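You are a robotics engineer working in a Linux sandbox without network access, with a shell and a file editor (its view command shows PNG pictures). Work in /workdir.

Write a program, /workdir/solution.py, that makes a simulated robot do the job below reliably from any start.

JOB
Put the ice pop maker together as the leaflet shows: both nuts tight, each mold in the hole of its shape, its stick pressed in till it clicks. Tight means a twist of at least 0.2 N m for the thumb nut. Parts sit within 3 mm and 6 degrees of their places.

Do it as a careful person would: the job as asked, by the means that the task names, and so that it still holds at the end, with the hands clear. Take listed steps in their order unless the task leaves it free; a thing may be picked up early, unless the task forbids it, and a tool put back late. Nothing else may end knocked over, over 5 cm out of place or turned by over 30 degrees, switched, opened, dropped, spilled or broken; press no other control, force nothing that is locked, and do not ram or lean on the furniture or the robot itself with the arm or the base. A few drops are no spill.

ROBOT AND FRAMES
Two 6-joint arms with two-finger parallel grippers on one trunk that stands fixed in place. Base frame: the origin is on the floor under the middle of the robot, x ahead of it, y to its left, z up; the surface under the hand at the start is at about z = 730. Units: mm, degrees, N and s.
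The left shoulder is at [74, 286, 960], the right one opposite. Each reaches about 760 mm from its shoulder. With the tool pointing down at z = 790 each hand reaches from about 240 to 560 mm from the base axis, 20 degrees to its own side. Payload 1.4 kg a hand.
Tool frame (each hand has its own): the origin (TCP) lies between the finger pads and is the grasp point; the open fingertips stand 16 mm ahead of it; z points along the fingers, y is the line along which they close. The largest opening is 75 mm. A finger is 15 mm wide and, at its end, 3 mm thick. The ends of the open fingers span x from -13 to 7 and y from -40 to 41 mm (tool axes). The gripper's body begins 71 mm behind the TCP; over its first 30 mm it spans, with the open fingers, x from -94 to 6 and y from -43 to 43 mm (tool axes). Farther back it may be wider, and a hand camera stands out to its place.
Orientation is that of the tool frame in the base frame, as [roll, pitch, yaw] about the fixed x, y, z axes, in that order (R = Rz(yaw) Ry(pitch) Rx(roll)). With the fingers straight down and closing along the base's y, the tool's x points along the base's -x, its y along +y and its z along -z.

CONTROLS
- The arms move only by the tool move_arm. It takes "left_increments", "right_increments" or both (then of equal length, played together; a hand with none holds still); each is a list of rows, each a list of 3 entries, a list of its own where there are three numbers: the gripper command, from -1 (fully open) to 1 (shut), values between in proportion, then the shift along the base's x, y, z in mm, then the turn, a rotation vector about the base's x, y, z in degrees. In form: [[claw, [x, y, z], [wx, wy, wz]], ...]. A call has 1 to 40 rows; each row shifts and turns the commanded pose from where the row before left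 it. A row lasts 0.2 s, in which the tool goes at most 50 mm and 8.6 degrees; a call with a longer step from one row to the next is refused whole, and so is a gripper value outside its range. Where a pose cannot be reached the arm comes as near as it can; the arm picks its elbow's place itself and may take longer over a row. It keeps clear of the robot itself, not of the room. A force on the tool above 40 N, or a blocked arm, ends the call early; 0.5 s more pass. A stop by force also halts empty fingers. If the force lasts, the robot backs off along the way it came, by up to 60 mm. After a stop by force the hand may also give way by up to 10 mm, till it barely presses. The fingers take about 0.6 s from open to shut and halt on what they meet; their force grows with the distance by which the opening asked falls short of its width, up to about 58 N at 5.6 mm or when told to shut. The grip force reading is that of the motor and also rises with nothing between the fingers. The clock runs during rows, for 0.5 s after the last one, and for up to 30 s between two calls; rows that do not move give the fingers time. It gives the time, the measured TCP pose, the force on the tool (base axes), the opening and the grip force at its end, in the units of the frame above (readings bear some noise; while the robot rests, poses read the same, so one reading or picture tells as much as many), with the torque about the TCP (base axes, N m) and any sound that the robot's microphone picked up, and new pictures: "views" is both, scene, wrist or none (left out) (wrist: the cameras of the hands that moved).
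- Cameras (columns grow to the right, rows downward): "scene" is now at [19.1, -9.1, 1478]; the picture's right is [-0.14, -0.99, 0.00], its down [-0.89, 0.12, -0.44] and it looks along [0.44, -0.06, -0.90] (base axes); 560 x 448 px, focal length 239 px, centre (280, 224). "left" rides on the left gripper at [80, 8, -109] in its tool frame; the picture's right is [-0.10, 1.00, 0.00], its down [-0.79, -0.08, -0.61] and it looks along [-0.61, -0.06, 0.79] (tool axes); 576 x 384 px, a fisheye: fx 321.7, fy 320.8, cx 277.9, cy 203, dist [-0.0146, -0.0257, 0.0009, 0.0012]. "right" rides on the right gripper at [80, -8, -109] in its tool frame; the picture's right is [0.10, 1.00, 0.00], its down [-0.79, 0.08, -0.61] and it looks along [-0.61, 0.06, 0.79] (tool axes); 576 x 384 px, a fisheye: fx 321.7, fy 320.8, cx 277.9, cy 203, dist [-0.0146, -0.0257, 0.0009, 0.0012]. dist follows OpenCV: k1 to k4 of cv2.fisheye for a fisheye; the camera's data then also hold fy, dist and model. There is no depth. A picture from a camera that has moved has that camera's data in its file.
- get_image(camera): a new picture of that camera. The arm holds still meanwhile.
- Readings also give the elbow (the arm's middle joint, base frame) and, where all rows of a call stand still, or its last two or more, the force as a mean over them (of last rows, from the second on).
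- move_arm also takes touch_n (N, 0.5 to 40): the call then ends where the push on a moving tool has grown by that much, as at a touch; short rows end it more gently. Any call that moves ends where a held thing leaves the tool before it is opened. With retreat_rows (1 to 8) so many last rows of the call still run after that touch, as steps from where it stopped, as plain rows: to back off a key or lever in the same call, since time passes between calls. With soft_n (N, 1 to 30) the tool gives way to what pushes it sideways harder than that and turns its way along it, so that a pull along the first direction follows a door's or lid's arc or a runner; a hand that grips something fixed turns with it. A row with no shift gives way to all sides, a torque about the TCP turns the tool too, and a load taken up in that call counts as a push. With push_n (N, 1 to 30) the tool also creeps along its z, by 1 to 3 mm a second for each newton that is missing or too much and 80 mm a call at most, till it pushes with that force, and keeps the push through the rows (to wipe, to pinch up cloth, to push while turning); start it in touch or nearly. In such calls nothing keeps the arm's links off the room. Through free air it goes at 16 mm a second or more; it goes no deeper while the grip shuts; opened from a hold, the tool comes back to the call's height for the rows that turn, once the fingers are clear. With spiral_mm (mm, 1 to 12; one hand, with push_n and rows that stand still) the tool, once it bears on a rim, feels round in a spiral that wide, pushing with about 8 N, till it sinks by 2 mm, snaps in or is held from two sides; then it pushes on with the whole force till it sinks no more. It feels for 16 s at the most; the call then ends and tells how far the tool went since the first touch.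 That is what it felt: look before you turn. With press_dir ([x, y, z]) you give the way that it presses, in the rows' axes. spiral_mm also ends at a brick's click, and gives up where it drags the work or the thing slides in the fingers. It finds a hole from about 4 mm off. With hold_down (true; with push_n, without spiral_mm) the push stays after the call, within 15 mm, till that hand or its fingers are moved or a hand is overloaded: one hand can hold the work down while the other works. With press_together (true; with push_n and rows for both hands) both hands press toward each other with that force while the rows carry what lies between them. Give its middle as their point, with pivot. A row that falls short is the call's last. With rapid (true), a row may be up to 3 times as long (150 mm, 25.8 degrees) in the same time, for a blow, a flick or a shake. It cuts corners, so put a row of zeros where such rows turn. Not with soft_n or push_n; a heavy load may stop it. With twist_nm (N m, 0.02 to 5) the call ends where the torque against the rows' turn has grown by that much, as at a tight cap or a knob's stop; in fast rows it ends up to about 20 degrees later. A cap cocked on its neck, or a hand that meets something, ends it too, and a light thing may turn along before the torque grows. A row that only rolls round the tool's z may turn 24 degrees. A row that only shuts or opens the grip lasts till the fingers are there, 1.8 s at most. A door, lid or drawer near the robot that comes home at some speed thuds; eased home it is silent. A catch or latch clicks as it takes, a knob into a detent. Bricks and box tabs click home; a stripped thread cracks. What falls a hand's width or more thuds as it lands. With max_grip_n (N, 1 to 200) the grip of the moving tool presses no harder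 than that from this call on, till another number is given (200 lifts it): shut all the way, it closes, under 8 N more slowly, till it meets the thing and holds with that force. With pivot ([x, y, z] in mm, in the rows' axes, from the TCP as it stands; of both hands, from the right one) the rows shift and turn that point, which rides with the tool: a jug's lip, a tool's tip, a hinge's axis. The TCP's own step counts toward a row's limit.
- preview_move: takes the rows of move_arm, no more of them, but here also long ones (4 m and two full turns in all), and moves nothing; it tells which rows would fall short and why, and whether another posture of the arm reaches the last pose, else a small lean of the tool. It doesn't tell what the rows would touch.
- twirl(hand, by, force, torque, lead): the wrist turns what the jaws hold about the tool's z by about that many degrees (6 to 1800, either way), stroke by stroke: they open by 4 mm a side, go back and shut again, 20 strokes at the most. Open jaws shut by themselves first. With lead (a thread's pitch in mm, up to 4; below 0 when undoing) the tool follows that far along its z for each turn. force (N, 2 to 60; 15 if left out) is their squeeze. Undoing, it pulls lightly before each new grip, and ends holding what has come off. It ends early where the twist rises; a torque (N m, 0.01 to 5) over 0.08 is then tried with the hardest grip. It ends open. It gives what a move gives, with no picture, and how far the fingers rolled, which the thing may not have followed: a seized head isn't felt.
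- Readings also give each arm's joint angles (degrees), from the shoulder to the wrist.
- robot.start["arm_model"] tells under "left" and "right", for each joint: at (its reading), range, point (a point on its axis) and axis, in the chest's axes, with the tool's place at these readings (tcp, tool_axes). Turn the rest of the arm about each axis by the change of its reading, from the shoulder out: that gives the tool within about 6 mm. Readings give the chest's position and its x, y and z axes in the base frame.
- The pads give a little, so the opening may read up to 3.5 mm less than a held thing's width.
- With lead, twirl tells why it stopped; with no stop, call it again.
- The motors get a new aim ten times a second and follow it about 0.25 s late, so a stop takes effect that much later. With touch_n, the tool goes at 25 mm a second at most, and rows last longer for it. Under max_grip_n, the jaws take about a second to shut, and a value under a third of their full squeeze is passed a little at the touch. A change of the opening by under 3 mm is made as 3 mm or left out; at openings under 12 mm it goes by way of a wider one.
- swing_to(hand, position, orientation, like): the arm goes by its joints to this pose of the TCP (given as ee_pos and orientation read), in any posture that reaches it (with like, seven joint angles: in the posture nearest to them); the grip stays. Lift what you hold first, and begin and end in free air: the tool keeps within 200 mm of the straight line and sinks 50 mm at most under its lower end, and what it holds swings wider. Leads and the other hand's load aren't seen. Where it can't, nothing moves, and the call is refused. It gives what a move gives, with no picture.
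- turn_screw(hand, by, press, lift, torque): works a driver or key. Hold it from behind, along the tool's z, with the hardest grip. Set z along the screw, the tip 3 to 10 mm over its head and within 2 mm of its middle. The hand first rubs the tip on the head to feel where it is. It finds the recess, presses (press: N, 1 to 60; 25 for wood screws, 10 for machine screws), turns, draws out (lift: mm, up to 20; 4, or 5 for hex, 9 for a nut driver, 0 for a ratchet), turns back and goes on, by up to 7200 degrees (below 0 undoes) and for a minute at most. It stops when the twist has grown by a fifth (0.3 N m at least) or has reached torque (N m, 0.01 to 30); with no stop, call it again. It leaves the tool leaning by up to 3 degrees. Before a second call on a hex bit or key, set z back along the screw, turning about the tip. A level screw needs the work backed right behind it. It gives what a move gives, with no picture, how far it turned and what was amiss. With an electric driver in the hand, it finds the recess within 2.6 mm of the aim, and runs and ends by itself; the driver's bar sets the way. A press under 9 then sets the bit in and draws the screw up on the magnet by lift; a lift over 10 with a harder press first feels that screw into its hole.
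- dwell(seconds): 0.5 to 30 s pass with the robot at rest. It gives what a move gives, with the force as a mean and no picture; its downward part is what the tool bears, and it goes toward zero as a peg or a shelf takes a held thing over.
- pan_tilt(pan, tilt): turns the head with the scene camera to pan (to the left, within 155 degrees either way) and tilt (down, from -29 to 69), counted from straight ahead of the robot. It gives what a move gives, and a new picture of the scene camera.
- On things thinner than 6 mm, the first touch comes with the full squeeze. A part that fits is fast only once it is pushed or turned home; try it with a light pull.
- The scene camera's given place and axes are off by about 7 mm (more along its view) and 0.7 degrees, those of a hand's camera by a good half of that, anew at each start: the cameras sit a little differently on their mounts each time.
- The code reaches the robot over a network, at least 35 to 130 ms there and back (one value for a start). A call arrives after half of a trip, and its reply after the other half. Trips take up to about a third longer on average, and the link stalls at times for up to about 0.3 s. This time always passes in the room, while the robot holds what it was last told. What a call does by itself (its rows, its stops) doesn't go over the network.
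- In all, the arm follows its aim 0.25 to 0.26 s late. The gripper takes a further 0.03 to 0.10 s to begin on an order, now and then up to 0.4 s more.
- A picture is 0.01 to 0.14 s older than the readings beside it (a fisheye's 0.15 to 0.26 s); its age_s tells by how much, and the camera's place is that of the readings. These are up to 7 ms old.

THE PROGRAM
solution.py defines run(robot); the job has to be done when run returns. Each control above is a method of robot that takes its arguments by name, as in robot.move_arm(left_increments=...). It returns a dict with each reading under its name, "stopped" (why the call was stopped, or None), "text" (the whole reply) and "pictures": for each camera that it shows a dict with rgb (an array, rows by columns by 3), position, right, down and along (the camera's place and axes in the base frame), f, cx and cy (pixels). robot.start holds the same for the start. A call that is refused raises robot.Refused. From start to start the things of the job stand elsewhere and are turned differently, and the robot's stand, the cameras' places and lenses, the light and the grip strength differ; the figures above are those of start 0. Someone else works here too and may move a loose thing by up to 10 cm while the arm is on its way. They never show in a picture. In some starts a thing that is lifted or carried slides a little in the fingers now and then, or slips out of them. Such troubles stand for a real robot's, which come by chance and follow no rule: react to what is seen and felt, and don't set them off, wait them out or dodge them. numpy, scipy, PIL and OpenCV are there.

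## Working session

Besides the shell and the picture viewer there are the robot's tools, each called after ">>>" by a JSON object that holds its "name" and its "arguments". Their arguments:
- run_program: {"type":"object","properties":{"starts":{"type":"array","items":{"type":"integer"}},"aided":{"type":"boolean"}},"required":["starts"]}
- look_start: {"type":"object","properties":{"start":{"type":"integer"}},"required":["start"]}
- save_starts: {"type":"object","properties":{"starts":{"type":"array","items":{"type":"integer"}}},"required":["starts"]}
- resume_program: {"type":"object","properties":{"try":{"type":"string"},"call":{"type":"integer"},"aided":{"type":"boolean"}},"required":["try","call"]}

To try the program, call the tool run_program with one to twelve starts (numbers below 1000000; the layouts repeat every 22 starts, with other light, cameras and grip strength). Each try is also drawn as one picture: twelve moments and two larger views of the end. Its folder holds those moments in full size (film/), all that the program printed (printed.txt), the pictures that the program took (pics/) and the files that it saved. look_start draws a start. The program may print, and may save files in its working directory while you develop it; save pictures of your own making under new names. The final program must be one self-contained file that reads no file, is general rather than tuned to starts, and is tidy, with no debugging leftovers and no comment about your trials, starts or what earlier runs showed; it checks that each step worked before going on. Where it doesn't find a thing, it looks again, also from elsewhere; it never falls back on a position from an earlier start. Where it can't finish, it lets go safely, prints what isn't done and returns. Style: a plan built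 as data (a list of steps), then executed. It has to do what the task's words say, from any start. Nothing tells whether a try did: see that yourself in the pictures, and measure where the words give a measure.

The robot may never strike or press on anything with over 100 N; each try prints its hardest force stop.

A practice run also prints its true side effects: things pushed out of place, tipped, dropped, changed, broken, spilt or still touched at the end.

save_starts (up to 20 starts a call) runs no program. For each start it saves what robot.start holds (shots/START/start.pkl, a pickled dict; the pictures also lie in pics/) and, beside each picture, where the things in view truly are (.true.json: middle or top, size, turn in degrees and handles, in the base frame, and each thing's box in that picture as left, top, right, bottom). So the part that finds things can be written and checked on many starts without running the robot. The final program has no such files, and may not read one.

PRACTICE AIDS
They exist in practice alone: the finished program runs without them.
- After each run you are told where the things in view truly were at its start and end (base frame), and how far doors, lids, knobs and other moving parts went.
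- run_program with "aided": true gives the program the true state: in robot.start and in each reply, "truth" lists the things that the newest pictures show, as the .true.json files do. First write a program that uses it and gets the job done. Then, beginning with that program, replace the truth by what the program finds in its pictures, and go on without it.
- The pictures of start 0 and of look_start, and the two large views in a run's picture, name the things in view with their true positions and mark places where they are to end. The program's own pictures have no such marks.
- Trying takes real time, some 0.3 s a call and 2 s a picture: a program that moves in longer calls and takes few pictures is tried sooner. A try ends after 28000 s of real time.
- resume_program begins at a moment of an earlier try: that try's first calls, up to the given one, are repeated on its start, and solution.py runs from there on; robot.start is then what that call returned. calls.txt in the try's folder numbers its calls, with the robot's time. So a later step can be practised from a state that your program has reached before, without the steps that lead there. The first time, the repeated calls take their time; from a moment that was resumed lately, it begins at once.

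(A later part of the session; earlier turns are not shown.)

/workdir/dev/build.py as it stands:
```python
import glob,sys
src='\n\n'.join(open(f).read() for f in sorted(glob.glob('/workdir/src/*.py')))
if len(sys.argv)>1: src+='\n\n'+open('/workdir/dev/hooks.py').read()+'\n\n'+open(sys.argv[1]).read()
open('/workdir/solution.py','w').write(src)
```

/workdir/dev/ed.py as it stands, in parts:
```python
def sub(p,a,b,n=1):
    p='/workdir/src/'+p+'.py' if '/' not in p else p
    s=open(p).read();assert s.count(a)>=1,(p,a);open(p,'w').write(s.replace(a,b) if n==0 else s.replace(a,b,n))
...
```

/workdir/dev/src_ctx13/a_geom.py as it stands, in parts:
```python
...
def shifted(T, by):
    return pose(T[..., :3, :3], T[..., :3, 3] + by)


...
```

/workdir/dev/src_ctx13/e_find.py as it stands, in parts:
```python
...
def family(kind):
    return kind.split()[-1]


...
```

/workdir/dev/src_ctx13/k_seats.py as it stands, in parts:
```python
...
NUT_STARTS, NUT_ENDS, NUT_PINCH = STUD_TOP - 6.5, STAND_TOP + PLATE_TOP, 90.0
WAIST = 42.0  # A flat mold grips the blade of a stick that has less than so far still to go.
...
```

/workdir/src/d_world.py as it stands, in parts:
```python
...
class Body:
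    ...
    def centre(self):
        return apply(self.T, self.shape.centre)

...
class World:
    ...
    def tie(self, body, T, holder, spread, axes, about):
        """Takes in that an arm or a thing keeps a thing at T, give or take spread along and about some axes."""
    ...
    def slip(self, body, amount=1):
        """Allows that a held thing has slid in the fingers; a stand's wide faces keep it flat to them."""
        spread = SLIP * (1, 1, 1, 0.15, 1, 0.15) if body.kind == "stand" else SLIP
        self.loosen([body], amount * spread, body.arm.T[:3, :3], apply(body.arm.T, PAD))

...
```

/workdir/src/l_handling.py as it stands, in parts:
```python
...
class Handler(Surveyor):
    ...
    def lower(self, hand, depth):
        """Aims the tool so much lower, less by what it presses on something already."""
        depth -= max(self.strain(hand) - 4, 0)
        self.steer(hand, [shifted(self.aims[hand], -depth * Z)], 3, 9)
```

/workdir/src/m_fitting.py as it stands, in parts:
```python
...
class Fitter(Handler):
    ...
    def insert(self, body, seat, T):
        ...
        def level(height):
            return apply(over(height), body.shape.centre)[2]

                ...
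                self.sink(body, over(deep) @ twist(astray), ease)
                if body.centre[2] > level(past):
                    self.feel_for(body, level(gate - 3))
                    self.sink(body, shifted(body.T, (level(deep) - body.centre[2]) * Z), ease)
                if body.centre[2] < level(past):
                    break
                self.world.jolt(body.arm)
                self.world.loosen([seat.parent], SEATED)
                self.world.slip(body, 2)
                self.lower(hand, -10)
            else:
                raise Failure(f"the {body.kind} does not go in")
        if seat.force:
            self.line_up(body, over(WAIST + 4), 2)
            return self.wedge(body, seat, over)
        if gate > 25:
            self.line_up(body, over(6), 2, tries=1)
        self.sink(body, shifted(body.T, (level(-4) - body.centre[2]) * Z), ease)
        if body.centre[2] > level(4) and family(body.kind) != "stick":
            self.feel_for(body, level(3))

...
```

```bash
cd /workdir; cat src/l_handling.py src/k_seats.py
```

```text
# ------------------------------------------------------------------ taking, carrying and letting go

GRIP_FORCE = {"base": 50, "rack": 50, "stand": 50, "plate": 200, "nut": 40, "mold": 25, "stick": 50}
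NUDGED = np.array([1.5, 1.5, 0.3, 0.5, 0.5, 2.5])


def sliding_room(world, body, by, riders=()):
    """The least room that a thing has while it slides along the table by so much."""
    space = Space(world, "left", [body, *riders], alone=True)
    space.floor -= 50
    return space.piece_room(body.shape, shifted(body.T, along([by], 20))).min()


class Handler(Surveyor):
    """Takes things and moves them."""

    whim, rack_place = 0.0, None

    def confirm(self, body, hand):
        """Looks at a thing that is about to be taken, and makes sure that it is where it was."""
        world, before = self.world, body.T
        world.loosen([body], NUDGED)
        pictures = self.look(hand)
        wanted = 0.65 if body.kind == "nut" and self.whim < 1 else 0.5
        if body.support < wanted and not body.arm and not body.home:
            world.refit(pictures, body)
            body.doubted |= body.evidence > 20 and body.support < 0.4
        self.expect_no_surprise()
        self.check_bore(body, pictures)
        if norm(gap(before, body.T)[0]) > 10 or angle(before[:3, 2], body.T[:3, 2]) > 8:
            body.doubted |= body.kind == "nut" and not body.arm and not body.home
            raise Failure(f"the {body.kind} has moved")

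    def check_bore(self, body, pictures):
        if body.kind == "nut" and self.world.turn_up(pictures, body):
            raise Failure("the nut is the other way up")

    def disturb(self, body):
        """Takes in that the fingers may have shifted a thing, which is then looked for anew if it lies loose."""
        self.world.loosen([body], 2 * NUDGED)
        if not body.arm and not body.home:
            body.doubted = True
            self.world.loosen([self.world.one("rack")], NUDGED * LEVEL)

    def widest(self, body, hand, local, least):
        """The widest opening from the least up with which the fingers have room on their way in."""
        openings = np.minimum(least + np.array([14, 9, 4, 0]), FULL_OPEN)
        space = Space(self.world, hand, [body])
        room = np.min([space.room(np.tile(backed(body.T @ local, distance), (4, 1, 1)), openings)
                       for distance in (0, 15, 32, STAND_OFF)], 0)
        return openings[np.minimum(room, (openings - least) / 2 + 4.5).argmax()]

    def reach(self, body, hand, local, opening):
        """Brings the open fingers round a thing, to a pose in its frame."""
        self.openings[hand] = opening
        self.travel(hand, backed(body.T @ local, STAND_OFF), alone=not body.arm)
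        self.confirm(body, hand)
        self.slide(hand, backed(body.T @ local, 32))
        self.settle(hand, backed(body.T @ local, 26), 1.5, 1.0, 1)
        self.slide(hand, body.T @ local, pace=5)
        self.settle(hand, body.T @ local, 1.5, 1.2, 4)
        if norm(gap(self.arms[hand].reading, self.aims[hand])[0]) < 10:
            self.settle(hand, body.T @ local, 3, 3, 2)
        if norm(gap(self.arms[hand].T, body.T @ local)[0]) > 5:
            self.disturb(body)
            raise Failure(f"the {hand} hand does not get to the {body.kind}")

    def pinch(self, body, hold):
        """Brings the fingers round a thing and shuts them on it; higher up if they meet a mold's collar."""
        hand, arm = hold.hand, self.arms[hold.hand]
        local, least = hold.askew or (hold.T, hold.width + AJAR)
        self.reach(body, hand, local, self.widest(body, hand, local, least))
        self.open_to(hand, 0, max_grip_n=GRIP_FORCE[family(body.kind)])
        if family(body.kind) == "mold" and hold.T[2, 3] > COLLAR and arm.opening > hold.width + 3.5:
            self.open_to(hand, arm.opening + AJAR)
            self.settle(hand, arm.T @ pose(at=3.5 * hold.T[2, :3]), 1.5, 1.2, 2)
            self.open_to(hand, 0)
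        if not max(hold.width - 5, 0.8) < arm.opening < hold.width + 3.5:
            self.disturb(body)
            raise Failure(f"the {body.kind} is not between the fingers")

    def note_held(self, body, hold):
        """Takes in that the fingers have shut on a thing, which centres it and turns it flat to them."""
        world, arm = self.world, self.arms[hold.hand]
        T, axes, pad = arm.T @ invert(hold.T), arm.T[:3, :3], apply(arm.T, PAD)
        if hold.askew:
            world.put(body, T, np.array([2.5, 1, 2.5, 3, 6, 3]), arm, axes, pad)
        else:
            world.pass_to(body, arm)
            world.loosen([body], np.array([0.4, 3, 0.4, 3, 1.5, 3]), axes, pad)
            world.tie(body, T, arm, np.array([4, 0.3, 4, 0.4, 6, 0.4]), axes, pad)

    def check_hold(self, body, wary=False):
        """Makes sure by a picture how a thing lies in the fingers."""
        pictures = self.look(body.arm.hand, wary)
        self.expect_no_surprise()
        self.check_bore(body, pictures)

    def take(self, body, hold):
        """Takes a thing out of its place; if it is caught on the way, it is put back."""
        hand, arm, way = hold.hand, self.arms[hold.hand], hold.exit
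        self.pinch(body, hold)
        self.note_held(body, hold)
        body.home = None
        if hold.askew:
            self.relax(hand)
            self.look(hand)
        if hold.askew or body.T[2, 2] < 0.97:
            way = Planner(self.world, body).way_out() or way
        poses = [arm.T, *shifted(arm.T, along([unit(way[0]) * min(norm(way[0]), 7), *way], 30))]
        for count, T in enumerate(poses[1:]):
            self.slide(hand, T, pace=7, rest=0)
            lag = gap(arm.reading, self.aims[hand])[0]
            if norm(lag[:2]) > 12 or lag[2] > 20:
                self.relax(hand)
                for back in poses[count::-1]:
                    self.slide(hand, back, pace=7, rest=0)
                self.let_go(hand)
                self.disturb(body)
                raise Failure(f"the {body.kind} is caught on its way out")
        self.check_hold(body)

    def let_go(self, hand):
        """Opens the fingers and draws them back."""
        arm = self.arms[hand]
        self.world.jolt(arm)
        if arm.load:
            self.world.pass_to(arm.load, None)
        self.open_to(hand, arm.opening + AJAR + 2)
        self.slide(hand, backed(arm.T, 50), pace=8)

    def hand_over(self, body, leg):
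        giver = body.arm.hand
        self.travel(giver, leg.T @ invert(body.grip))
        self.check_hold(body)
        self.pinch(body, leg.next)
        self.note_held(body, leg.next)
        self.let_go(giver)
        self.world.jolt(body.arm)
        self.park(giver)
        self.check_hold(body)

    def put_down(self, body, T):
        """Sets a held thing down on a flat place."""
        hand = body.arm.hand
        self.travel(hand, shifted(T, 30 * Z) @ invert(body.grip))
        self.look(hand)
        self.line_up(body, shifted(T, 6 * Z), 3)
        self.lower(hand, body.T[2, 3] - T[2, 3] + 3)
        self.let_go(hand)
        rest = shifted(T, (body.T[:3, 3] - T[:3, 3]) * (1, 1, 0))
        self.world.put(body, rest, np.array([3, 3, 1, 1, 1, 4] if T[2, 2] > 0.99 else [4, 4, 3, 6, 6, 6]))
        self.look(hand)

    def lay_aside(self, body):
        """Frees the hand that holds a thing, by putting the thing wherever it can rest."""
        planner = Planner(self.world, body)
        T = planner.resting_place(planner.held())
        if T is None:
            raise Failure(f"there is no place to put the {body.kind} down")
        self.put_down(body, T)

    def nudge(self, body, hold):
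        """Pushes a thing along with the fingertips, after which it has to be found anew."""
        arm, (by,) = self.arms[hold.hand], hold.exit
        self.reach(body, hold.hand, hold.T, hold.width)
        start = arm.T
        for step in along([by], 20):
            self.slide(hold.hand, shifted(start, step), pace=4)
        body.T, body.doubted = shifted(body.T, (arm.T - start)[:3, 3] * (1, 1, 0) - 5 * unit(by)), True
        self.world.loosen([body], 4 * NUDGED)
        self.slide(hold.hand, shifted(arm.T, -5 * unit(by)))
        self.slide(hold.hand, backed(arm.T, 50), pace=8)
        raise Failure(f"the {body.kind} had to be pushed into the open")

    def drag(self, body, near, by, riders=()):
        """Slides the base or the rack along the table by a socket near a point, with what rides on it."""
        every, holds, group = grasps_of(body.kind), [], [body, *riders]
        poses = body.T @ every.poses
        for hand in HANDS:
            costs = hardship(Space(self.world, hand, alone=True), [poses, backed(poses, STAND_OFF)], every.widths + AJAR)
            stages = [shifted(poses, by / 2), shifted(poses, by), backed(shifted(poses, by), 50)]
            costs += hardship(Space(self.world, hand, group, alone=True), stages, every.widths + AJAR)
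            costs += every.costs + poses[:, 2, 2] + norm(poses[:, :3, 3] - near) / 100
            costs += self.whim * CHANCE.random(len(costs))
            holds += [Hold(hand, every.poses[i], every.widths[i], costs[i]) for i in best_of(costs, poses, 1)]
        if not holds:
            raise Failure(f"no hand reaches the {body.kind}")
        hold = min(holds, key=lambda hold: hold.cost)
        hand, arm = hold.hand, self.arms[hold.hand]
        self.pinch(body, hold)
        start = arm.T
        for pace in (6, 3):
            self.slide(hand, shifted(start, by), pace)
        for each in group:
            each.T = twist(np.concatenate(gap(start, arm.T)) * LEVEL, start[:3, 3]) @ each.T
        self.world.loosen(group, np.array([2, 2, 0.1, 0.05, 0.05, 3]), about=arm.T[:3, 3])
        self.relax(hand)
        self.let_go(hand)
        self.look(hand)
        self.expect_no_surprise()

    def cargo(self, rack):
        """The loose parts that rest on the rack."""
        return [body for body in self.world.bodies if body.kind in PARTS and not body.arm and not body.home
                and (abs(apply(invert(rack.T), body.centre)[:2]) < 115).all()]

    def draw_rack(self, part, cost):
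        """Slides the rack nearer, if a part on it costs much less to take then; tells whether it did."""
        world, rack = self.world, self.world.one("rack")
        cargo, by = self.cargo(rack), (world.table[0, 0] + 70 - rack.T[0, 3]) * X
        if part not in cargo or norm(by) < 50 or self.whim > 2:
            return False
        with imagined([rack, *cargo], by):
            if Planner(world, part).least_cost() > min(cost - 2.5, HARD):
                return False
        if sliding_room(world, rack, by, cargo) < 8:
            if self.whim < 1:
                raise Failure("other things lie in the way of the rack")
            return False
        self.rack_place = self.rack_place or tuple(rack.T[:3, 3])
        self.drag(rack, rack.centre, by, cargo)
        return True

    def fetch(self, bodies, seat):
        """Gets one of some parts into a hand that can seat it; gives the part and its pose in the seat."""
        for load in [arm.load for arm in self.arms.values() if arm.load and arm.load not in bodies]:
            self.lay_aside(load)
        bodies = [body for body in bodies if body.arm] or bodies
        for _ in range(7):
            legs = [(body, Planner(self.world, body, self.whim).leg(seat)) for body in bodies]
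            body, leg = min(legs, key=lambda each: each[1].cost if each[1] else np.inf)
            cost = leg.hold.cost + 2 * min(self.whim, 1) if leg and leg.to != "nudge" else np.inf
            if cost > HARD and self.draw_rack(body, cost):
                continue
            if not leg:
                break
            bodies = [body]
            if leg.to == "nudge":
                self.nudge(body, leg.hold)
            if not body.arm:
                self.take(body, leg.hold)
                shift, rotation = gap(leg.hold.T, invert(body.grip))
                if norm(shift) > 6 or norm(rotation) > 10:
                    continue
            if leg.to == "seat":
                return body, leg.T
            if leg.to == "over":
                self.hand_over(body, leg)
            else:
                self.put_down(body, leg.T)
        raise Failure(f"no way is found to bring the {bodies[0].kind} to its place")

    def withdraw(self, hand):
        """Gets a hand out of a tight spot, back along its fingers or upward."""
        arm, space = self.arms[hand], Space(self.world, hand)
        load = arm.load and (arm.load.shape, arm.load.grip)
        if not load and self.openings[hand] == 0:
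            self.relax(hand)
            self.open_to(hand, arm.opening + AJAR + 5)
        if space.room([arm.T], load=load)[0] > 12:
            return
        plain, aslant = [Z] if load else [-arm.T[:3, 2], Z], unit(rot(Z, range(0, 360, 45)) @ X + Z / 3)
        ways = []
        for bonus, directions in ((8, plain), (0, aslant)):
            for length, direction in itertools.product((50, 90), directions):
                poses = np.array(between(arm.T, shifted(arm.T, length * direction), 10, 9))
                if arm.solve(poses)[1].min() > 1:
                    room = space.room(poses, load=load)
                    ways.append((bonus + min(room[-1], 15) + 3 * min(room.min(), 6), poses[-1]))
        if ways:
            self.slide(hand, max(ways, key=lambda way: way[0])[1], pace=7)

    def off_by(self, body, T, level):
        """How far a thing lies sideways from where it would be at pose T, from its underside up to a level."""
        low, high = body.shape.solids[0].low, body.shape.solids[0].high
        corners = block((low[0], high[0]), (low[1], high[1]), (0, level)) * (0.85, 0.5, 1)
        return norm((apply(body.T, corners) - apply(T, corners))[:, :2]).max()

    def line_up(self, body, T, within, level=0.0, tries=6):
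        """Brings a held thing to T, until it lies no more than so far to the side or meets something below."""
        hand = body.arm.hand
        while tries > 0:
            above = max(body.T[2, 3] - T[2, 3] - 12, 0)
            self.slide(hand, shifted(T, above * Z) @ invert(body.grip), pace=6)
            tries -= 0.25 if above else 1
            if self.strain(hand) > 9 or self.off_by(body, T, level) < within and abs(body.T[2, 3] - T[2, 3]) < 2:
                break

    def sink(self, body, T, ease):
        """Lowers a held thing to T by short steps, unless it meets something and the strain grows beyond ease."""
        hand = body.arm.hand
        for _ in range(5):
            above = body.T[2, 3] - T[2, 3]
            if above > 1.5 and self.strain(hand) < ease:
                self.slide(hand, shifted(T, max(above - 7, 0) * Z) @ invert(body.grip), pace=2.5)

    def lower(self, hand, depth):
        """Aims the tool so much lower, less by what it presses on something already."""
        depth -= max(self.strain(hand) - 4, 0)
        self.steer(hand, [shifted(self.aims[hand], -depth * Z)], 3, 9)
# ------------------------------------------------------------------ where the parts belong

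NUT_STARTS, NUT_ENDS, NUT_PINCH = STUD_TOP - 6.5, STAND_TOP + PLATE_TOP, 90.0
WAIST = 42.0  # A flat mold grips the blade of a stick that has less than so far still to go.
TOWARD = {"left": Y, "right": -Y, "far": X, "near": -X}


def turned(at, turns):
    return pose(rot(Z, turns), at)


def farthest(body, points, where):
    """Of some points in a thing's frame, the one that lies most to a side of the table."""
    return max(points, key=lambda point: apply(body.T, point) @ TOWARD[where])


def built_in(world, kind, where):
    for body in world.all(kind):
        if body.home == where:
            return body
    raise Failure(f"the {where} {kind} is not in its place")


def sweep(world, hand, stand):
    """The tool's poses, 4 degrees apart, through which a hand can turn a nut clockwise on a stand."""
    poses = stand.T @ turned((0, 0, NUT_PINCH), -np.arange(0, 720, 4)) @ pose(DOWN, -DOWN @ PAD)
    space = Space(world, hand, alone=True)
    free = (space.arm.solve(poses)[1] > 6) & (space.arm.solve(shifted(poses, 30 * Z))[1] > 2)
    free &= space.room(poses, 40.0) > 3
    runs = [list(run) for is_free, run in itertools.groupby(range(len(poses)), free.__getitem__) if is_free]
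    return poses[max(runs, key=len, default=[])]


def seat_of(world, kind, where):
    form, base = kind.split()[0], world.one("base")
    if kind == "stand":
        at = farthest(base, [(end * STUD_X, 0, SOCKET_FLOOR) for end in (1, -1)], where)
        return Seat(base, turned(at, (0, 180)), [(SOCKET_TOP - SOCKET_FLOOR, 0.7)], 50)
    if kind == "plate":
        return Seat(base, turned((0, 0, SOCKET_FLOOR + STAND_TOP), (0, 180)), [(STUD_TOP - STAND_TOP, 0.7)], 50)
    if kind == "nut":
        stand = built_in(world, "stand", where)
        spans = {hand: len(sweep(world, hand, stand)) for hand in HANDS}
        hands = [hand for hand in HANDS if spans[hand] >= np.clip(max(spans.values()), 15, 35)]
        return Seat(stand, turned(NUT_STARTS * Z, range(0, 360, 30)), [(STUD_TOP - NUT_STARTS, 0.7)], 6, hands)
    plate = built_in(world, "plate", "top")
    if family(kind) == "mold":
        at = farthest(plate, [at for hole, at in HOLES if hole == form], where) + (PLATE_TOP - COLLAR) * Z
        turns = range(0, 360, {"round": 30, "square": 90, "flat": 180}[form])
        return Seat(plate, turned(at, turns), [(COLLAR, 1.5), (14, 1.0)], 62)
    mold = built_in(world, form + " mold", where)
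    lengthwise = azimuth(mold.T[:3, :3].T @ plate.T[:3, 0])
    turn_by = lengthwise if form == "round" else 90 * round(lengthwise / 90)
    poses = turned((MOLD_TOP - CAP) * Z, (turn_by, turn_by + 180))
    if form == "flat":
        return Seat(mold, poses, [(CAP, 1.5)], 50, force=26)
    return Seat(mold, poses, [(CAP, 1.5), (CAP - PLUG + 1, 0.9)], 80)


def rack_seats(world):
    """The holes of the rack in which no stick stands, the nearest first."""
    rack = world.one("rack")
    caps = [apply(stick.T, PLUG * Z) for stick in world.all("stick")]
    return [Seat(rack, turned(at - PLUG * Z, range(0, 360, 30)), [(PLUG, 1.0)], 95)
            for at in RACK_HOLES if all(norm(cap - apply(rack.T, at)) > 25 for cap in caps)]


def misfit(body, seat):
    """How far a part's middle lies beside and over its place in a seat, and how much it leans there."""
    T = invert(seat.parent.T) @ body.T
    off = apply(T, body.shape.centre) - apply(seat.poses[0], body.shape.centre)
    return norm(off[:2]), off[2], angle(T[:3, 2], Z)


def sits(body, seat, margin=1.0):
    beside, over, lean = misfit(body, seat)
    lowest = NUT_ENDS - NUT_STARTS if body.kind == "nut" else 0
    highest = WAIST if seat.force else 2 if family(body.kind) == "stick" else 0
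    return beside < 6 * margin and lowest - 3 * margin < over < highest + 2.5 * margin and lean < 6 * margin
```

```bash
cd /workdir; cat src/n_job.py src/o_run.py src/g_rig.py
```

```text
# ------------------------------------------------------------------ the job

# Steps of one stage may be taken in any order; a stage begins when the one before it is done.
Step = collections.namedtuple("Step", "stage action kind where", defaults=["", ""])
PLAN = [
    Step(0, "survey"),
    Step(1, "draw_near", "base"),
    Step(2, "stand_up", "sticks"),
    *[Step(3, "place", "stand", where) for where in ("left", "right")],
    Step(4, "place", "plate", "top"),
    *[Step(5, "screw", "nut", where) for where in ("right", "left")],
    *[Step(6, "place", form + " mold", where) for where in ("far", "near") for form in FORMS],
    *[Step(7, "plug", form + " stick", where) for where in ("far", "near") for form in FORMS],
    Step(8, "put_back", "rack"),
    Step(9, "inspect"),
]
ATTEMPTS, WITHIN_REACH = 18, 440.0


class Job(Fitter):
    """The actions of the plan, and its execution."""

    done = ()

    def pull_for(self, base):
        """The shift that brings the base's sockets to where a hand reaches down on them, and the one that needs it."""
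        farthest_pull = min(self.world.table[0, 0] + 70 - base.T[0, 3], 0)
        shifts = block(np.arange(0, farthest_pull - 1, -10), (0, -15, 15, 30, 45), (0,))
        sockets = apply(base.T, block((STUD_X, -STUD_X), (0,), (0,))) + shifts[:, None]
        beyond = np.min([norm((sockets - foot)[..., :2]) for foot in ARM_FOOT.values()], 0) - WITHIN_REACH
        beyond = np.maximum(beyond, sockets[..., 0] - WITHIN_REACH).clip(0)
        rooms = np.array([sliding_room(self.world, base, by) for by in shifts])
        costs = 4 * beyond.max(1) + norm(shifts * (0.5, 1, 0)) + 8 * (min(rooms[0], 20) - rooms).clip(0)
        best = costs.argmin() if costs[0] - costs.min() > 35 else 0
        return shifts[best], sockets[0, beyond[0].argmax()]

    def draw_near(self, kind, _):
        base = self.world.one(kind)
        for _ in range(3):
            by, socket = self.pull_for(base)
            if not by.any():
                break
            self.drag(base, socket, by)

    def stand_up(self, *_):
        """Stands those sticks in the rack that would be hard to get at once the assembly is in the way."""
        world = self.world
        for stick in [stick for stick in world.all("stick") if stick.arm or stick.T[2, 2] < 0.9]:
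            if not stick.arm:
                gone = [body for body in world.bodies if body.kind in COUNTS]
                assembly = world.add("assembly", world.one("base").T, np.zeros(6))
                later = Planner(world, stick, without=gone).least_cost()
                world.remove(assembly)
                if later < 6 + 2 * self.whim or later < Planner(world, stick).least_cost() + 1.5:
                    continue
            for seat in rack_seats(world)[:3]:
                if Planner(world, stick, self.whim).leg(seat):
                    self.set_in(stick, seat, self.fetch([stick], seat)[1])
                    break

    def occupant(self, kind, where):
        """The part that is in a place, if there is one."""
        bodies = self.world.all(kind)
        if all(body.home != where for body in bodies):
            with contextlib.suppress(Failure):
                seat = seat_of(self.world, kind, where)
                for body in [body for body in bodies if not body.home and not body.arm and sits(body, seat)][:1]:
                    body.home = where
        return next((body for body in bodies if body.home == where), None)

    def spares(self, kind):
        bodies = [body for body in self.world.all(kind) if not body.home]
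        if not bodies:
            raise Failure(f"no {kind} is found")
        return bodies

    def place(self, kind, where):
        if kind.split()[0] in FORMS and not any(arm.load for arm in self.arms.values()):
            self.straighten()
        seat, body = seat_of(self.world, kind, where), self.occupant(kind, where)
        if not body:
            body, T = self.fetch(self.spares(kind), seat)
            self.set_in(body, seat, T)
            body.home = where
        return body, seat

    def screw(self, kind, where):
        seat, nut = seat_of(self.world, kind, where), self.occupant(kind, where)
        if nut:
            hand = max(HANDS, key=lambda hand: len(sweep(self.world, hand, seat.parent)))
        else:
            nut, _ = self.fetch(self.spares(kind), seat)
            hand = nut.arm.hand
            self.start_nut(nut, seat)
            nut.home = where
        self.screw_down(nut, seat, hand)

    def plug(self, kind, where):
        stick, seat = self.place(kind, where)
        if not stick.clicked:
            self.press_home(stick, seat)

    def put_back(self, kind, _):
        """Slides the rack back to its place, if it was drawn nearer."""
        rack = self.world.one(kind)
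        for _ in range(3):
            if not self.rack_place or norm(self.rack_place - rack.T[:3, 3]) < 20:
                return
            self.drag(rack, rack.centre, (self.rack_place - rack.T[:3, 3]) * (1, 1, 0), self.cargo(rack))
        raise Failure("the rack does not go back to its place")

    def inspect(self, *_):
        """Looks the assembly over from both sides, and makes sure that every part is still in its place."""
        world = self.world
        world.shake()
        points = apply(world.one("plate").T, block(np.linspace(-120, 120, 7), (-43, 43), (25,)))
        for hand in HANDS:
            self.scan(hand, points, 2, flattest=70)
        self.expect_no_surprise()
        self.straighten()
        for body in world.built():
            if body.kind.split()[0] in FORMS and not sits(body, seat_of(world, body.kind, body.home), 1.5):
                body.home = None
                raise Failure(f"a {body.kind} has come out of its place")
        for hand in HANDS:
            self.park(hand)

    def recover(self, keep):
        """Gets the hands clear, puts down what they hold unless it is to be kept, and looks round."""
        for _ in range(4):
            try:
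                for hand in HANDS:
                    self.withdraw(hand)
                for body in [arm.load for arm in self.arms.values() if arm.load]:
                    if body.doubted or not keep:
                        self.lay_aside(body)
                if self.done:
                    self.review()
                return
            except Exception as failure:
                print("While recovering:", failure)

    def attempt(self, step, count):
        """Tries a step; tells whether it worked."""
        self.whim = min(0.5 * count, 3)
        try:
            getattr(self, step.action)(step.kind, step.where)
            return True
        except Exception as failure:
            print(f"{describe(step)}, attempt {count + 1}: {failure}")
            self.recover(keep=count % 3 < 2 and count + 1 < ATTEMPTS)
            return False

    def execute(self, plan):
        """Takes the steps stage by stage, a failed one again after the others; gives those that are not done."""
        counts, step = collections.Counter(), None
        while True:
            self.done = [each for each in self.done if not each.where or self.occupant(each.kind, each.where)]
            left = [each for each in plan if each not in self.done]
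            ready = [each for each in left if each.stage == left[0].stage and counts[each] < ATTEMPTS]
            if not ready:
                return left
            if step not in ready or not any(arm.load for arm in self.arms.values()):
                step = min(ready, key=lambda each: counts[each] // 2)
            if self.attempt(step, counts[step]):
                self.done.append(step)
            counts[step] += 1

    def finish(self):
        self.recover(keep=False)
        with contextlib.suppress(Failure):
            self.put_back("rack", "")
        for hand in HANDS:
            with contextlib.suppress(Failure):
                self.park(hand)


def describe(step):
    return " ".join(word for word in (step.action.replace("_", " "), step.where, step.kind) if word)
def run(robot):
    job = Job(robot)
    left = job.execute(PLAN)
    if left:
        job.finish()
        print("Not done:", "; ".join(describe(step) for step in left))
    else:
        print("The ice pop maker is assembled.")
# ------------------------------------------------------------------ moving and looking

LENS = np.array([80.0, 0, -109])
SIGHT = rot(Y, -20) @ Z
PARKED = np.array([-58.0, -8, 92, 82, 90, 0])
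# By so many degrees a joint comes to rest short of its aim, while so much of its former lag is lost.
FRICTION, FADING = np.array([0.17, 0.35, 0.27, 0.24, 0.2, 0.16]), np.array([0.4, 0.5, 0.55, 0.2, 0.1, 0.1])


class Failure(Exception):
    """Something did not work out; the step that it belongs to is begun again."""


class NoWay(Failure):
    """An arm has stayed where it was, for want of a free way."""


def in_sight(world, T, points, without=()):
    """Which points the camera of a hand at pose T would show."""
    x, y, z = (apply(invert(T), points) - LENS).T
    seen = (z > 0) & (-x > 0.1 * z) & (-x < 0.62 * z) & (abs(y) < 0.8 * z)
    eye = apply(T, LENS)
    for body in world.bodies:
        i = np.flatnonzero(seen & (body not in without))
        seen[i] = depth_of(body.shape, body.T, eye, unit(points[i] - eye)) > norm(points[i] - eye) - 3
    return seen


class Rig:
    """The robot, with the estimate that its readings and pictures feed."""

    def __init__(self, robot):
        self.robot, self.reply = robot, robot.start
        self.forget()
        self.aims = {hand: arm.reading for hand, arm in self.arms.items()}
        self.openings = {hand: FULL_OPEN for hand in HANDS}
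        self.trips = {hand: 9 for hand in HANDS}

    def forget(self):
        self.world = World(self.reply)
        self.arms, self.looks = self.world.arms, {hand: 0 for hand in HANDS}

    def call(self, name, **options):
        try:
            self.reply = getattr(self.robot, name)(**options)
        except self.robot.Refused as refusal:
            raise Failure(f"a call was refused: {refusal}") from None
        self.world.read(self.reply)
        if any(sound in str(self.reply.get("heard")) for sound in ("snap", "click")):
            for stick, arm in itertools.product(self.world.all("stick"), self.arms.values()):
                stick.clicked |= norm(apply(stick.T, 80 * Z) - arm.T[:3, 3]) < 35
        return self.reply

    def check_loads(self):
        """Fails if the fingers that held a thing have shut on nothing."""
        for arm in self.arms.values():
            body = arm.load
            if body and arm.opening < min(arm.span / 2, 4):
                self.world.put(body, shifted(body.T, (TABLE + 20 - body.centre[2]) * Z), np.ones(6))
                body.doubted = True
                raise Failure(f"the {body.kind} has slipped out of the {arm.hand} hand")

    def row(self, hand, A, B):
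        shift, rotation = gap(A, B)
        return [float(np.clip(1 - 2 * self.openings[hand] / FULL_OPEN, -1, 1)), shift.tolist(), rotation.tolist()]

    def play(self, hand, aims, **options):
        """Aims a hand's motors at some poses in turn; tells whether they went through all of them."""
        for first in range(0, len(aims), 40):
            part = aims[first:first + 40]
            rows = [self.row(hand, A, B) for A, B in zip([self.aims[hand]] + part, part)]
            reply = self.call("move_arm", **{hand + "_increments": rows}, **options)
            through = not reply["stopped"] and not any("out of reach" in key for key in reply)
            self.aims[hand] = part[-1] if through else self.arms[hand].reading
            self.trips[hand] *= through
            self.check_loads()
            if not through:
                return False
        return True

    def aim_for(self, hand, T):
        """Where to aim the motors for the tool to go from where it is to the true pose T."""
        arm = self.arms[hand]
        goal, lag = joints(hand, arm.reading_for(T))[0], joints(hand, self.aims[hand])[0] - arm.q
        moving = 1 - np.exp(-abs(goal - arm.q) / 0.3)
        return links(hand, goal + lag + moving * (FRICTION * np.sign(goal - arm.q) - FADING * lag))[0]

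    def strain(self, hand):
        """How far below the tool its motors are aimed."""
        return self.arms[hand].reading[2, 3] - self.aims[hand][2, 3]

    def steer(self, hand, corners, mm, degrees, rest=1, **options):
        """Aims the motors along straight lines through some poses, by so much a row at most."""
        corners = [self.aims[hand], *corners]
        aims = [T for A, B in zip(corners, corners[1:]) for T in between(A, B, mm, degrees)]
        return self.play(hand, aims + aims[-1:] * rest, **options)

    def follow(self, hand, poses, degrees, **options):
        """Moves the tool through true poses that lie close together."""
        return self.steer(hand, [self.aim_for(hand, T) for T in poses], 20, degrees, **options)

    def slide(self, hand, T, pace=12, rest=1):
        """Moves the tool straight to T, by at most pace mm a row."""
        return self.steer(hand, [self.aim_for(hand, T)], pace, min(pace / 2, 6), rest)

    def settle(self, hand, T, mm=0.5, degrees=0.4, tries=4):
        """Takes out what the soft joints have left of the way to T."""
        for _ in range(tries):
            shift, rotation = gap(self.arms[hand].T, T)
            if norm(shift) < mm and norm(rotation) < degrees:
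                break
            self.slide(hand, T)

    def relax(self, hand):
        """Aims the motors at where the tool is, so that it presses on nothing."""
        self.steer(hand, [self.arms[hand].reading], 12, 6, 0)

    def travel(self, hand, T, alone=True):
        """Takes the tool to T by a free way, as a rule after the other arm has made room."""
        arm = self.arms[hand]
        if alone:
            self.park(OTHER[hand])
        route = Space(self.world, hand).route(T) if arm.solve(T)[1] > 0 else None
        if route is None:
            raise NoWay(f"the {hand} hand finds no free way")
        route[0], route[-1] = (joints(hand, each)[0] for each in (self.aims[hand], arm.reading_for(T)))
        aims = []
        for a, b in zip(route, route[1:]):
            count = strides(hand, a, b) + 2
            times = np.linspace(0, 1, 200)
            speeds = np.cumsum(np.minimum(np.minimum(times, 1 - times) * count / 2, 1) + 0.01)
            shares = np.interp(np.linspace(0, 1, math.ceil(count) + 1), times, speeds - speeds[0])[1:]
            aims += list(links(hand, a + (b - a) * (shares / shares[-1])[:, None])[0])
        if not self.steer(hand, aims, 49, 8.5, 0):
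            raise Failure(f"the {hand} arm was stopped on its way: {self.reply['stopped']}")
        # A stop leaves the motors' aim unknown; it is where the tool comes to rest, on average, after a free trip.
        self.trips[hand] += 1
        aim = self.aims[hand]
        self.aims[hand] = twist(np.concatenate(gap(aim, arm.reading)) / self.trips[hand], aim[:3, 3]) @ aim

    def park(self, hand):
        arm = self.arms[hand]
        if abs(arm.q - PARKED).max() > 5:
            self.travel(hand, arm.nearly(PARKED), alone=False)

    def open_to(self, hand, opening, **options):
        self.openings[hand] = min(opening, FULL_OPEN)
        self.play(hand, [self.aims[hand]] * 2, **options)

    def snap(self, hand):
        """A picture of a hand's camera, once the arm is at rest."""
        self.play(hand, [self.aims[hand]], views="wrist")
        return self.world.picture(hand, self.reply["pictures"][hand])

    def look(self, hand, wary=False):
        """Takes a picture and refines the estimate by it; wary, if what the hand holds has likely slid."""
        world, arm, pictures = self.world, self.arms[hand], [self.snap(hand)]
        self.looks[hand] += 1
        if arm.load:
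            world.slip(arm.load)
        world.fit(pictures, with_fingers=self.looks[hand] < 5)
        if arm.load and arm.load.support < 0.5:
            world.slip(arm.load, 5)
            world.fit(pictures, [arm.load])
        if arm.load and (wary or arm.load.support < 0.5 or arm.load.evidence > 60):
            world.refit(pictures, arm.load, 1.2)
        world.watch(pictures)
        return pictures

    def overview(self):
        """A picture of the head camera with both arms out of its way, and empty hands open for further looks."""
        for hand in HANDS:
            self.park(hand)
            if not self.arms[hand].load:
                self.open_to(hand, FULL_OPEN)
        return self.world.picture("scene", self.call("pan_tilt", pan=0, tilt=60)["pictures"]["scene"])

    def viewpoints(self, hand, targets, near, flattest, count=140):
        """Free poses, at random, from which a hand's camera looks at one of the targets."""
        arm, tries = self.arms[hand], 40 * count
        R = rot(Z, CHANCE.uniform(0, 360, tries)) @ rot(Y, CHANCE.uniform(0, 90, tries))
        R = R @ rot(Z, CHANCE.uniform(0, 360, tries)) @ DOWN
        sight, targets = R @ SIGHT, targets[CHANCE.integers(len(targets), size=tries)]
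        poses = pose(R, targets - sight * CHANCE.uniform(near, 380, (tries, 1)) - R @ LENS)
        slope = np.arccos(-sight[:, 2]) / RAD
        poses = poses[(arm.solve(poses)[1] > 6) & (slope < flattest)][:3 * count]
        if len(poses):
            load = arm.load and (arm.load.shape, arm.load.grip)
            poses = poses[Space(self.world, hand).room(poses, load=load) > 24]
        return poses[:count]

    def scan(self, hand, points, most, earlier=(), near=220, flattest=60):
        """Takes pictures until each of the points was seen from several sides, or so many are taken."""
        arm, pictures = self.arms[hand], []
        self.park(OTHER[hand])
        poses = self.viewpoints(hand, points, near, flattest)
        if not len(poses):
            return pictures
        to_eyes = apply(poses, LENS)[:, None] - points
        worth = np.array([in_sight(self.world, T, points) for T in poses]) * np.minimum(290 / norm(to_eyes), 1) ** 2

        def discount(T):
            to_eye = apply(T, LENS) - points
            apart = np.arccos((unit(to_eyes) * unit(to_eye)).sum(-1).clip(-1, 1)) / RAD
            worth[:] *= 1 - in_sight(self.world, T, points) * (norm(to_eye) < 420) * (1 - 0.5 * ramp(apart, 10, 45))

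        for picture in earlier:
            if picture.name in HANDS:
                discount(picture.tool)
        for _ in range(most + 2):
            if len(pictures) == most or worth.sum(1).max() < 0.02 * len(points):
                break
            best = (worth.sum(1) / (1 + 0.002 * abs(arm.solve(poses)[0] - arm.q).max(1))).argmax()
            worth[best] = 0
            with contextlib.suppress(NoWay):
                self.travel(hand, poses[best])
                pictures += self.look(hand)
                discount(poses[best])
        return pictures
```

```bash
cd /workdir/dev; cat > e1.py <<'EOF'
from ed import *
sub('m_fitting', """                self.world.slip(body, 2)
                self.lower(hand, -10)
""", """                self.world.slip(body, 2)
                if body.kind == "stand":  # Seen end-on, its distance is unsure; the rim tells its height.
                    on_rim = shifted(body.T, (level(gate) - body.centre[2]) * Z)
                    self.world.tie(body, on_rim, seat.parent, np.array([30, 30, 1.5, 30, 30, 30]), np.eye(3), body.centre)
                self.lower(hand, -10)
""")
sub('k_seats', """    lowest = NUT_ENDS - NUT_STARTS if body.kind == "nut" else 0
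    highest = WAIST if seat.force else 2 if family(body.kind) == "stick" else 0
""", """    heights = {"stand": (-4, 4), "nut": (NUT_ENDS - NUT_STARTS, 0), "stick": (0, WAIST if seat.force else 2)}
    lowest, highest = heights.get(family(body.kind), (0, 0))
""")
EOF
PYTHONPATH=. python3 e1.py; grep -n "SOCKET_TOP\|SOCKET_FLOOR" ../src/b_things.py | head -3; python3 build.py /workdir/dev/xall.py; cat dry.py | head -80; cat hooks.py; cat xall.py
```

```text
7:STUD_X, SOCKET_FLOOR, SOCKET_TOP, STAND_TOP, STUD_TOP, PLATE_TOP = 118.0, 20.0, 35.0, 71.0, 88.0, 5.0
46:    return Shape("sky", [np.vstack(body)] + [slab(21, 65, 22.5, SOCKET_TOP, 0, at) for at in sockets],
47:                 rims=[ring(14, 58, 0, SOCKET_TOP, at) for at in sockets])
# dry.py N...: the whole plan on a surveyed world with a kinematic robot and no pictures
from vw import *
import vw,io,contextlib
from vw import _hold,_tilt
class Fake:
    class Refused(Exception): pass
    def __init__(s,w):
        s.w=w;s.T={h:w.arms[h].reading for h in HANDS};s.op={h:75. for h in HANDS};s.n=0;s.t=0;s.width={h:0 for h in HANDS};s.start=s.reply()
    def reply(s,**k):
        o=dict(stopped=None,time=s.t,**k)
        for h in HANDS:
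            o[h+'_ee_pos']=s.T[h][:3,3].tolist();o[h+'_orientation']=Rotation.from_matrix(s.T[h][:3,:3]).as_euler('xyz',degrees=True).tolist();o[h+'_gripper_width']=s.op[h];o[h+'_torque']=[0,0,.4];o[h+'_wrist_force']=[0,0,0]
        return o
    def move_arm(s,**k):
        s.n+=1;s.t+=.6
        for h in [h for h in HANDS if h+'_increments' in k]:
            for c,d,w in k[h+'_increments']:
                m=3 if k.get('rapid') else 1
                if norm(d)>50*m or norm(w)>8.6*m: raise s.Refused('long row')
                T=pose(turn(w)@s.T[h][:3,:3],s.T[h][:3,3]+d);s.t+=.2;s.op[h]=max((1-c)*37.5,s.width[h] if c>.99 else 0)
                if joints(h,T)[1]<-8: print('   OUT OF REACH',joints(h,T)[0].round());return s.reply(**{'out of reach':1})
                s.T[h]=T
        return s.reply()
vw.FRICTION[:]=0
class Dry(Job):
    def __init__(s,w):
        s.robot=Fake(w);s.reply=s.robot.start;s.world=w;s.arms=w.arms;s.aims={h:a.reading for h,a in w.arms.items()};s.openings={h:75 for h in HANDS};s.looks={h:9 for h in HANDS};s.notes=[]
    def look(s,hand,wary=False): return []
    def confirm(s,body,hand): pass
    def review(s):
        for b in s.world.bodies: b.doubted=False
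    def nudge(s,b,h): s.notes.append(f'N{h.hand[0]}c{h.cost:.1f}');super().nudge(b,h)
    def survey(s,*_): pass
    def scan(s,*a,**k): return []
    def pinch(s,b,h):
        s.robot.width[h.hand]=h.width;s.notes.append(f'{h.hand[0]}w{h.width:.0f}t{_tilt(b.T@h.T)}c{h.cost:.1f}{"A" if h.askew else ""}');super().pinch(b,h)
    def put_down(s,b,T): s.notes.append('shelf');super().put_down(b,T);b.T=T
    def hand_over(s,b,l): s.notes.append('over');super().hand_over(b,l)
    def set_in(s,b,seat,T):
        hand=b.arm.hand;s.notes.append(f'>{seat.parent.kind[:4]} t{_tilt(seat.parent.T@T@invert(b.grip))}');s.insert(b,seat,T);s.slide(hand,seat.parent.T@T@invert(b.grip));s.let_go(hand);b.T=seat.parent.T@T
    def drive(s,b,hand,way,depth,forces):
        if not b.arm: b.clicked=True
        else: s.slide(hand,shifted(s.arms[hand].T,-min(depth,misfit(b,seat_of(s.world,b.kind,min(s.world.all('flat mold'),key=lambda m:norm(m.centre-b.centre)).home))[1])*Z))
        return 20
    def pressing(s,*a):
        r=super().pressing(*a);s.notes.append(f'P{r[0][0]}t{_tilt(a[0].T@r[1])}');return r
    def screw_down(s,nut,seat,hand):
        s.notes.append(f'sweep{len(sweep(s.world,hand,seat.parent))}');s.let_go(hand);nut.T=seat.parent.T@pose(at=NUT_ENDS*Z)
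    def attempt(s,step,count):
        s.notes=[];t=time.time();buf=io.StringIO()
        with contextlib.redirect_stdout(buf): r=vw._attempt(s,step,count)
        bad=[l for l in buf.getvalue().split('\n') if l and not l.startswith('  [')]
        line=f'{describe(step)}: {" ".join(s.notes)}'+(f' ({time.time()-t:.0f}s)' if time.time()-t>15 else '')
        costs=[float(x.split("c")[1].strip("A")) for x in s.notes if x[1]=='w' and 'c' in x]
        if VERBOSE or bad or max(costs+[0])>6: print(' ',line,'|',[b.split(': ')[-1][:60] for b in bad][:2] or '',flush=True)
        if not r and os.environ.get('DUMP'): dump(s.world,f'/tmp/fail{s.name}_{describe(step).replace(" ","_")}.pkl')
        return r
import vw as _v
VERBOSE=os.environ.get('V');_v.ATTEMPTS=int(os.environ.get('A',3))
if __name__=='__main__':
  for n in sys.argv[1:]:
    w=load(f'worlds/{n}.pkl');job=Dry(w);job.name=n;job.done=[];t=time.time();print('layout',n,flush=True)
    left=job.execute(PLAN);print('  LEFT',[describe(s) for s in left][:6],f'cpu {time.time()-t:.0f} sim {job.robot.t:.0f}',flush=True)
# ---- development hooks (not part of the final program)
import pickle as _pickle, time as _time, io as _io, os as _os, traceback as _tb
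np.set_printoptions(precision=2,suppress=True,linewidth=170)
_NAMED={**{'S:'+k:v for k,v in SHAPES.items()}}
class _P(_pickle.Pickler):
    def persistent_id(s,o):
        if isinstance(o,type) and globals().get(o.__name__) is o and o.__module__==World.__module__: return 'C:'+o.__name__
        if isinstance(o,Shape): return [k for k,v in _NAMED.items() if v is o][0]
        if isinstance(o,_Robot): return 'R'
    def reducer_override(s,o):
        t=type(o)
        if globals().get(t.__name__) is t and t.__module__==World.__module__ and not isinstance(o,(Shape,tuple)):
            return object.__new__,(t,),o.__dict__
        return NotImplemented
class _U(_pickle.Unpickler):
    def persistent_load(s,k): return None if k=='R' else globals()[k[2:]] if k[0]=='C' else _NAMED[k]
def _dump(o,f):
    d=o.__dict__.get('done') if isinstance(o,Job) else None
    if d: o.done=[PLAN.index(x) for x in d]
    _P(open(f,'wb')).dump(o)
    if d: o.done=d
def _load(f):
    o=_U(open(f,'rb')).load()
    if isinstance(o,Job): o.done=[PLAN[i] for i in o.done]
    for w in (o,getattr(o,'world',0),o[0] if isinstance(o,tuple) else 0):
        for b in getattr(w,'bodies',()): b.__dict__.setdefault('clicked',False);b.__dict__.setdefault('goal',None)
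    return o
class _Robot:
    def __init__(s,r,n=0):
        s.r=r;s.start=r.start;s.Refused=r.Refused;s.n=n;s.f=open('log.pkl','wb');s.put('start',{},r.start);s.t=0
    def put(s,name,k,o):
        o=dict(o);o['pictures']={c:dict(p,rgb=cv2.imencode('.png',p['rgb'])[1]) for c,p in (o.get('pictures') or {}).items()}
        _pickle.dump((s.n,name,k,o),s.f);s.f.flush()
    def __getattr__(s,name):
        def f(**k):
            o=getattr(s.r,name)(**k);s.n+=1;s.put(name,k,o);s.t=o.get('time',s.t)
            if o.get('stopped'): print(f'  [{s.n}] stopped:',o['stopped'])
            if o.get('heard'): print(f'  [{s.n}] heard:',o['heard'],[o.get(h+'_wrist_force') for h in HANDS if h+'_increments' in k])
            for key in o:
                if 'out of reach' in key: print(f'  [{s.n}]',key,o[key])
            return o
        return f
def brief(b): return f'{b.kind} {b.centre.round(1)} z{b.T[:3,2].round(2)} x{b.T[:3,0].round(2)} sup {b.support:.2f}/{b.evidence:.0f}'
def overlay(w,c,sc=1.5,crop=None):
    im=cv2.resize(c.rgb[...,::-1].clip(0,255).astype(np.uint8),None,fx=sc,fy=sc,interpolation=cv2.INTER_CUBIC)
    for b in w.bodies:
        e=Edges(c,b.shape,b.T,[(o.shape,o.T) for o in w.bodies if o is not b])
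        for u,k in zip((c.pixels(apply(b.T,b.shape.points[e.index]))+.5)*sc-.5,e.by_colour): cv2.circle(im,tuple((u*16).astype(int).tolist()),14,(255,0,255) if k else (0,0,0),-1,cv2.LINE_AA,4)
    if crop is not None: im=im[int(crop[1]*sc):int(crop[3]*sc),int(crop[0]*sc):int(crop[2]*sc)]
    return im[::-1,::-1].copy() if c.name!='scene' else im
_look=Rig.look
def _look2(self,hand,wary=False):
    _os.makedirs('w',exist_ok=True)
    pic=self.snap(hand);_dump((self.world,{}),f'w/{self.robot.n}_before.pkl')
    self.snap=lambda h:pic
    try: r=_look(self,hand,wary)
    finally: del self.snap
    _dump(self.world,f'w/{self.robot.n}.pkl')
    low=[f'{b.kind} {b.support:.2f}/{b.evidence:.0f}{"?" if b.doubted else ""}' for b in self.world.bodies if b.doubted or b.support<.35 and b.evidence>(25 if b.kind in PARTS else 150)]
    if low: print(f'  [{self.robot.n}] low',low)
    return r
Rig.look=_look2
def _tilt(T): return round(math.degrees(math.acos(np.clip(-T[2,2],-1,1))))
def _trace(cls,name,before=None,after=None):
    f=getattr(cls,name)
    def g(s,*a,**k):
        if before: print(f'  [{s.robot.n}] {name}',before(s,*a,**k))
        r=f(s,*a,**k)
        if after: print(f'  [{s.robot.n}] {name} ->',after(s,r,*a,**k))
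        return r
    setattr(cls,name,g)
def _hold(b,h): return f'{b.kind} at {b.centre.round()} {h.hand} w{h.width:.0f} z{apply(h.T,PAD)[2]:.0f} t{_tilt(b.T@h.T)} c{h.cost:.1f}{" askew" if h.askew else ""} exit {h.exit and np.round(h.exit[-1])}'
_trace(Job,'pinch',lambda s,b,h:_hold(b,h),lambda s,r,b,h:f'opening {s.arms[h.hand].opening}')
_trace(Job,'take',None,lambda s,r,b,h:f'sup {b.support:.2f}/{b.evidence:.0f} off plan {np.concatenate(gap(invert(h.T),b.grip)).round(1)}')
_trace(Job,'hand_over',lambda s,b,l:apply(l.T,b.shape.centre).round(),lambda s,r,b,l:f'sup {b.support:.2f}/{b.evidence:.0f} off plan {np.concatenate(gap(invert(l.next.T),b.grip)).round(1)}')
_trace(Job,'put_down',lambda s,b,T:f'{b.kind} {T[:3,3].round()} {T[:3,2].round(1)}',lambda s,r,b,T:brief(b))
_trace(Job,'insert',lambda s,b,seat,T:f't{_tilt(seat.parent.T@T@invert(b.grip))}',lambda s,r,b,seat,T:np.round(misfit(b,seat),1))
_trace(Job,'set_in',None,lambda s,r,b,seat,T:f'{np.round(misfit(b,seat),1)} sup {b.support:.2f}/{b.evidence:.0f}')
_trace(Job,'feel_for',None,lambda s,r,b,z:f'{b.centre[2]-z:.1f} {s.reply[b.arm.hand+"_wrist_force"]}')
_trace(Job,'drive',None,lambda s,r,b,h,w,d,f:f'{b.kind} depth {d:.0f} force {r} clicked {b.clicked}')
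_trace(Job,'nudge',lambda s,b,h:_hold(b,h))
_trace(Job,'lay_aside',lambda s,b:brief(b))
_trace(Job,'find_again',lambda s,b:brief(b))
_trace(Job,'adopt',None,lambda s,r,*a:brief(r)+(f' bore {r.bore:.1f}' if r.kind=='nut' else ''))
_trace(Job,'drag',lambda s,b,k,by,*a:by,lambda s,r,b,*a:brief(b))
_trace(Job,'pressing',None,lambda s,r,b,si,f:f'{r[0]} t{_tilt(b.T@r[1])} w{r[2]}')
_trace(Job,'press_home',None,lambda s,r,b,seat:f'{np.round(misfit(b,seat),1)}')
_trace(Job,'tighten',lambda s,h,st,p:f'sweep {len(p)}',lambda s,r,*a:r)
_attempt=Job.attempt
def _attempt2(s,step,count):
    checkpoint(s,f'{describe(step)} #{count}');r=_attempt(s,step,count)
    if not r: s.fails=s.__dict__.get('fails',0)+1
    if s.__dict__.get('fails',0)>MAXFAILS: raise RuntimeError('too many failures')
    return r
Job.attempt=_attempt2
MAXFAILS=14
def carry_on(job,stop=99):
    left=job.execute([s for s in PLAN if s.stage<=stop])
    if left: job.finish()
    checkpoint(job,'end');say('left',[describe(s) for s in left][:3],'fails',job.__dict__.get('fails',0),'t',job.robot.t)
def checkpoint(job,tag=''):
    _os.makedirs('w',exist_ok=True);_dump(job,f'w/job{job.robot.n}.pkl');print(f'== [{job.robot.n}] t={job.robot.t} cpu={_time.process_time():.0f} {tag}')
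def resumed(robot,folder,n):
    job=_load(f'/workdir/runs/{folder}/w/job{n}.pkl');job.robot=_Robot(robot,n);return job
def rep(job,h,tag=''):
    o=job.reply;a=job.arms[h];s,r=gap(a.reading,job.aims[h])
    print(f'[{job.robot.n}]',tag,h,'T',a.T[:3,3],'lag',s,r,'F',o[h+'_wrist_force'],o[h+'_torque'],'w',o[h+'_gripper_width'],o[h+'_grip_force'])
import sys as _sys
def quiet():
    _sys.stdout=open('out.txt','w',buffering=1)
def say(*a): print(*a);print(*a,file=_sys.__stdout__ if False else _OUT)
_OUT=_sys.stdout
def guarded(f):
    def run(robot):
        global _OUT
        _OUT=_sys.stdout;quiet()
        try: f(robot)
        except Exception: print(_tb.format_exc());say(_tb.format_exc()[-200:])
        finally: _sys.stdout=_OUT
    return run
def _loud(name):
    f=getattr(Job,name)
    def g(s,*a,**k):
        try: return f(s,*a,**k)
        except Failure: raise
        except Exception: print(_tb.format_exc());raise
    setattr(Job,name,g)
for _n in 'survey draw_near stand_up place screw plug put_back inspect withdraw lay_aside review'.split(): _loud(_n)
_wo=Planner.way_out
def _wo2(s):
    r=_wo(s);print('  [0] way_out',r and (len(r),np.round(r[-1])));return r
Planner.way_out=_wo2
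_trace(Job,'study',lambda s,b,p:brief(b))
@guarded
def run(robot):
    carry_on(Job(_Robot(robot)))
```

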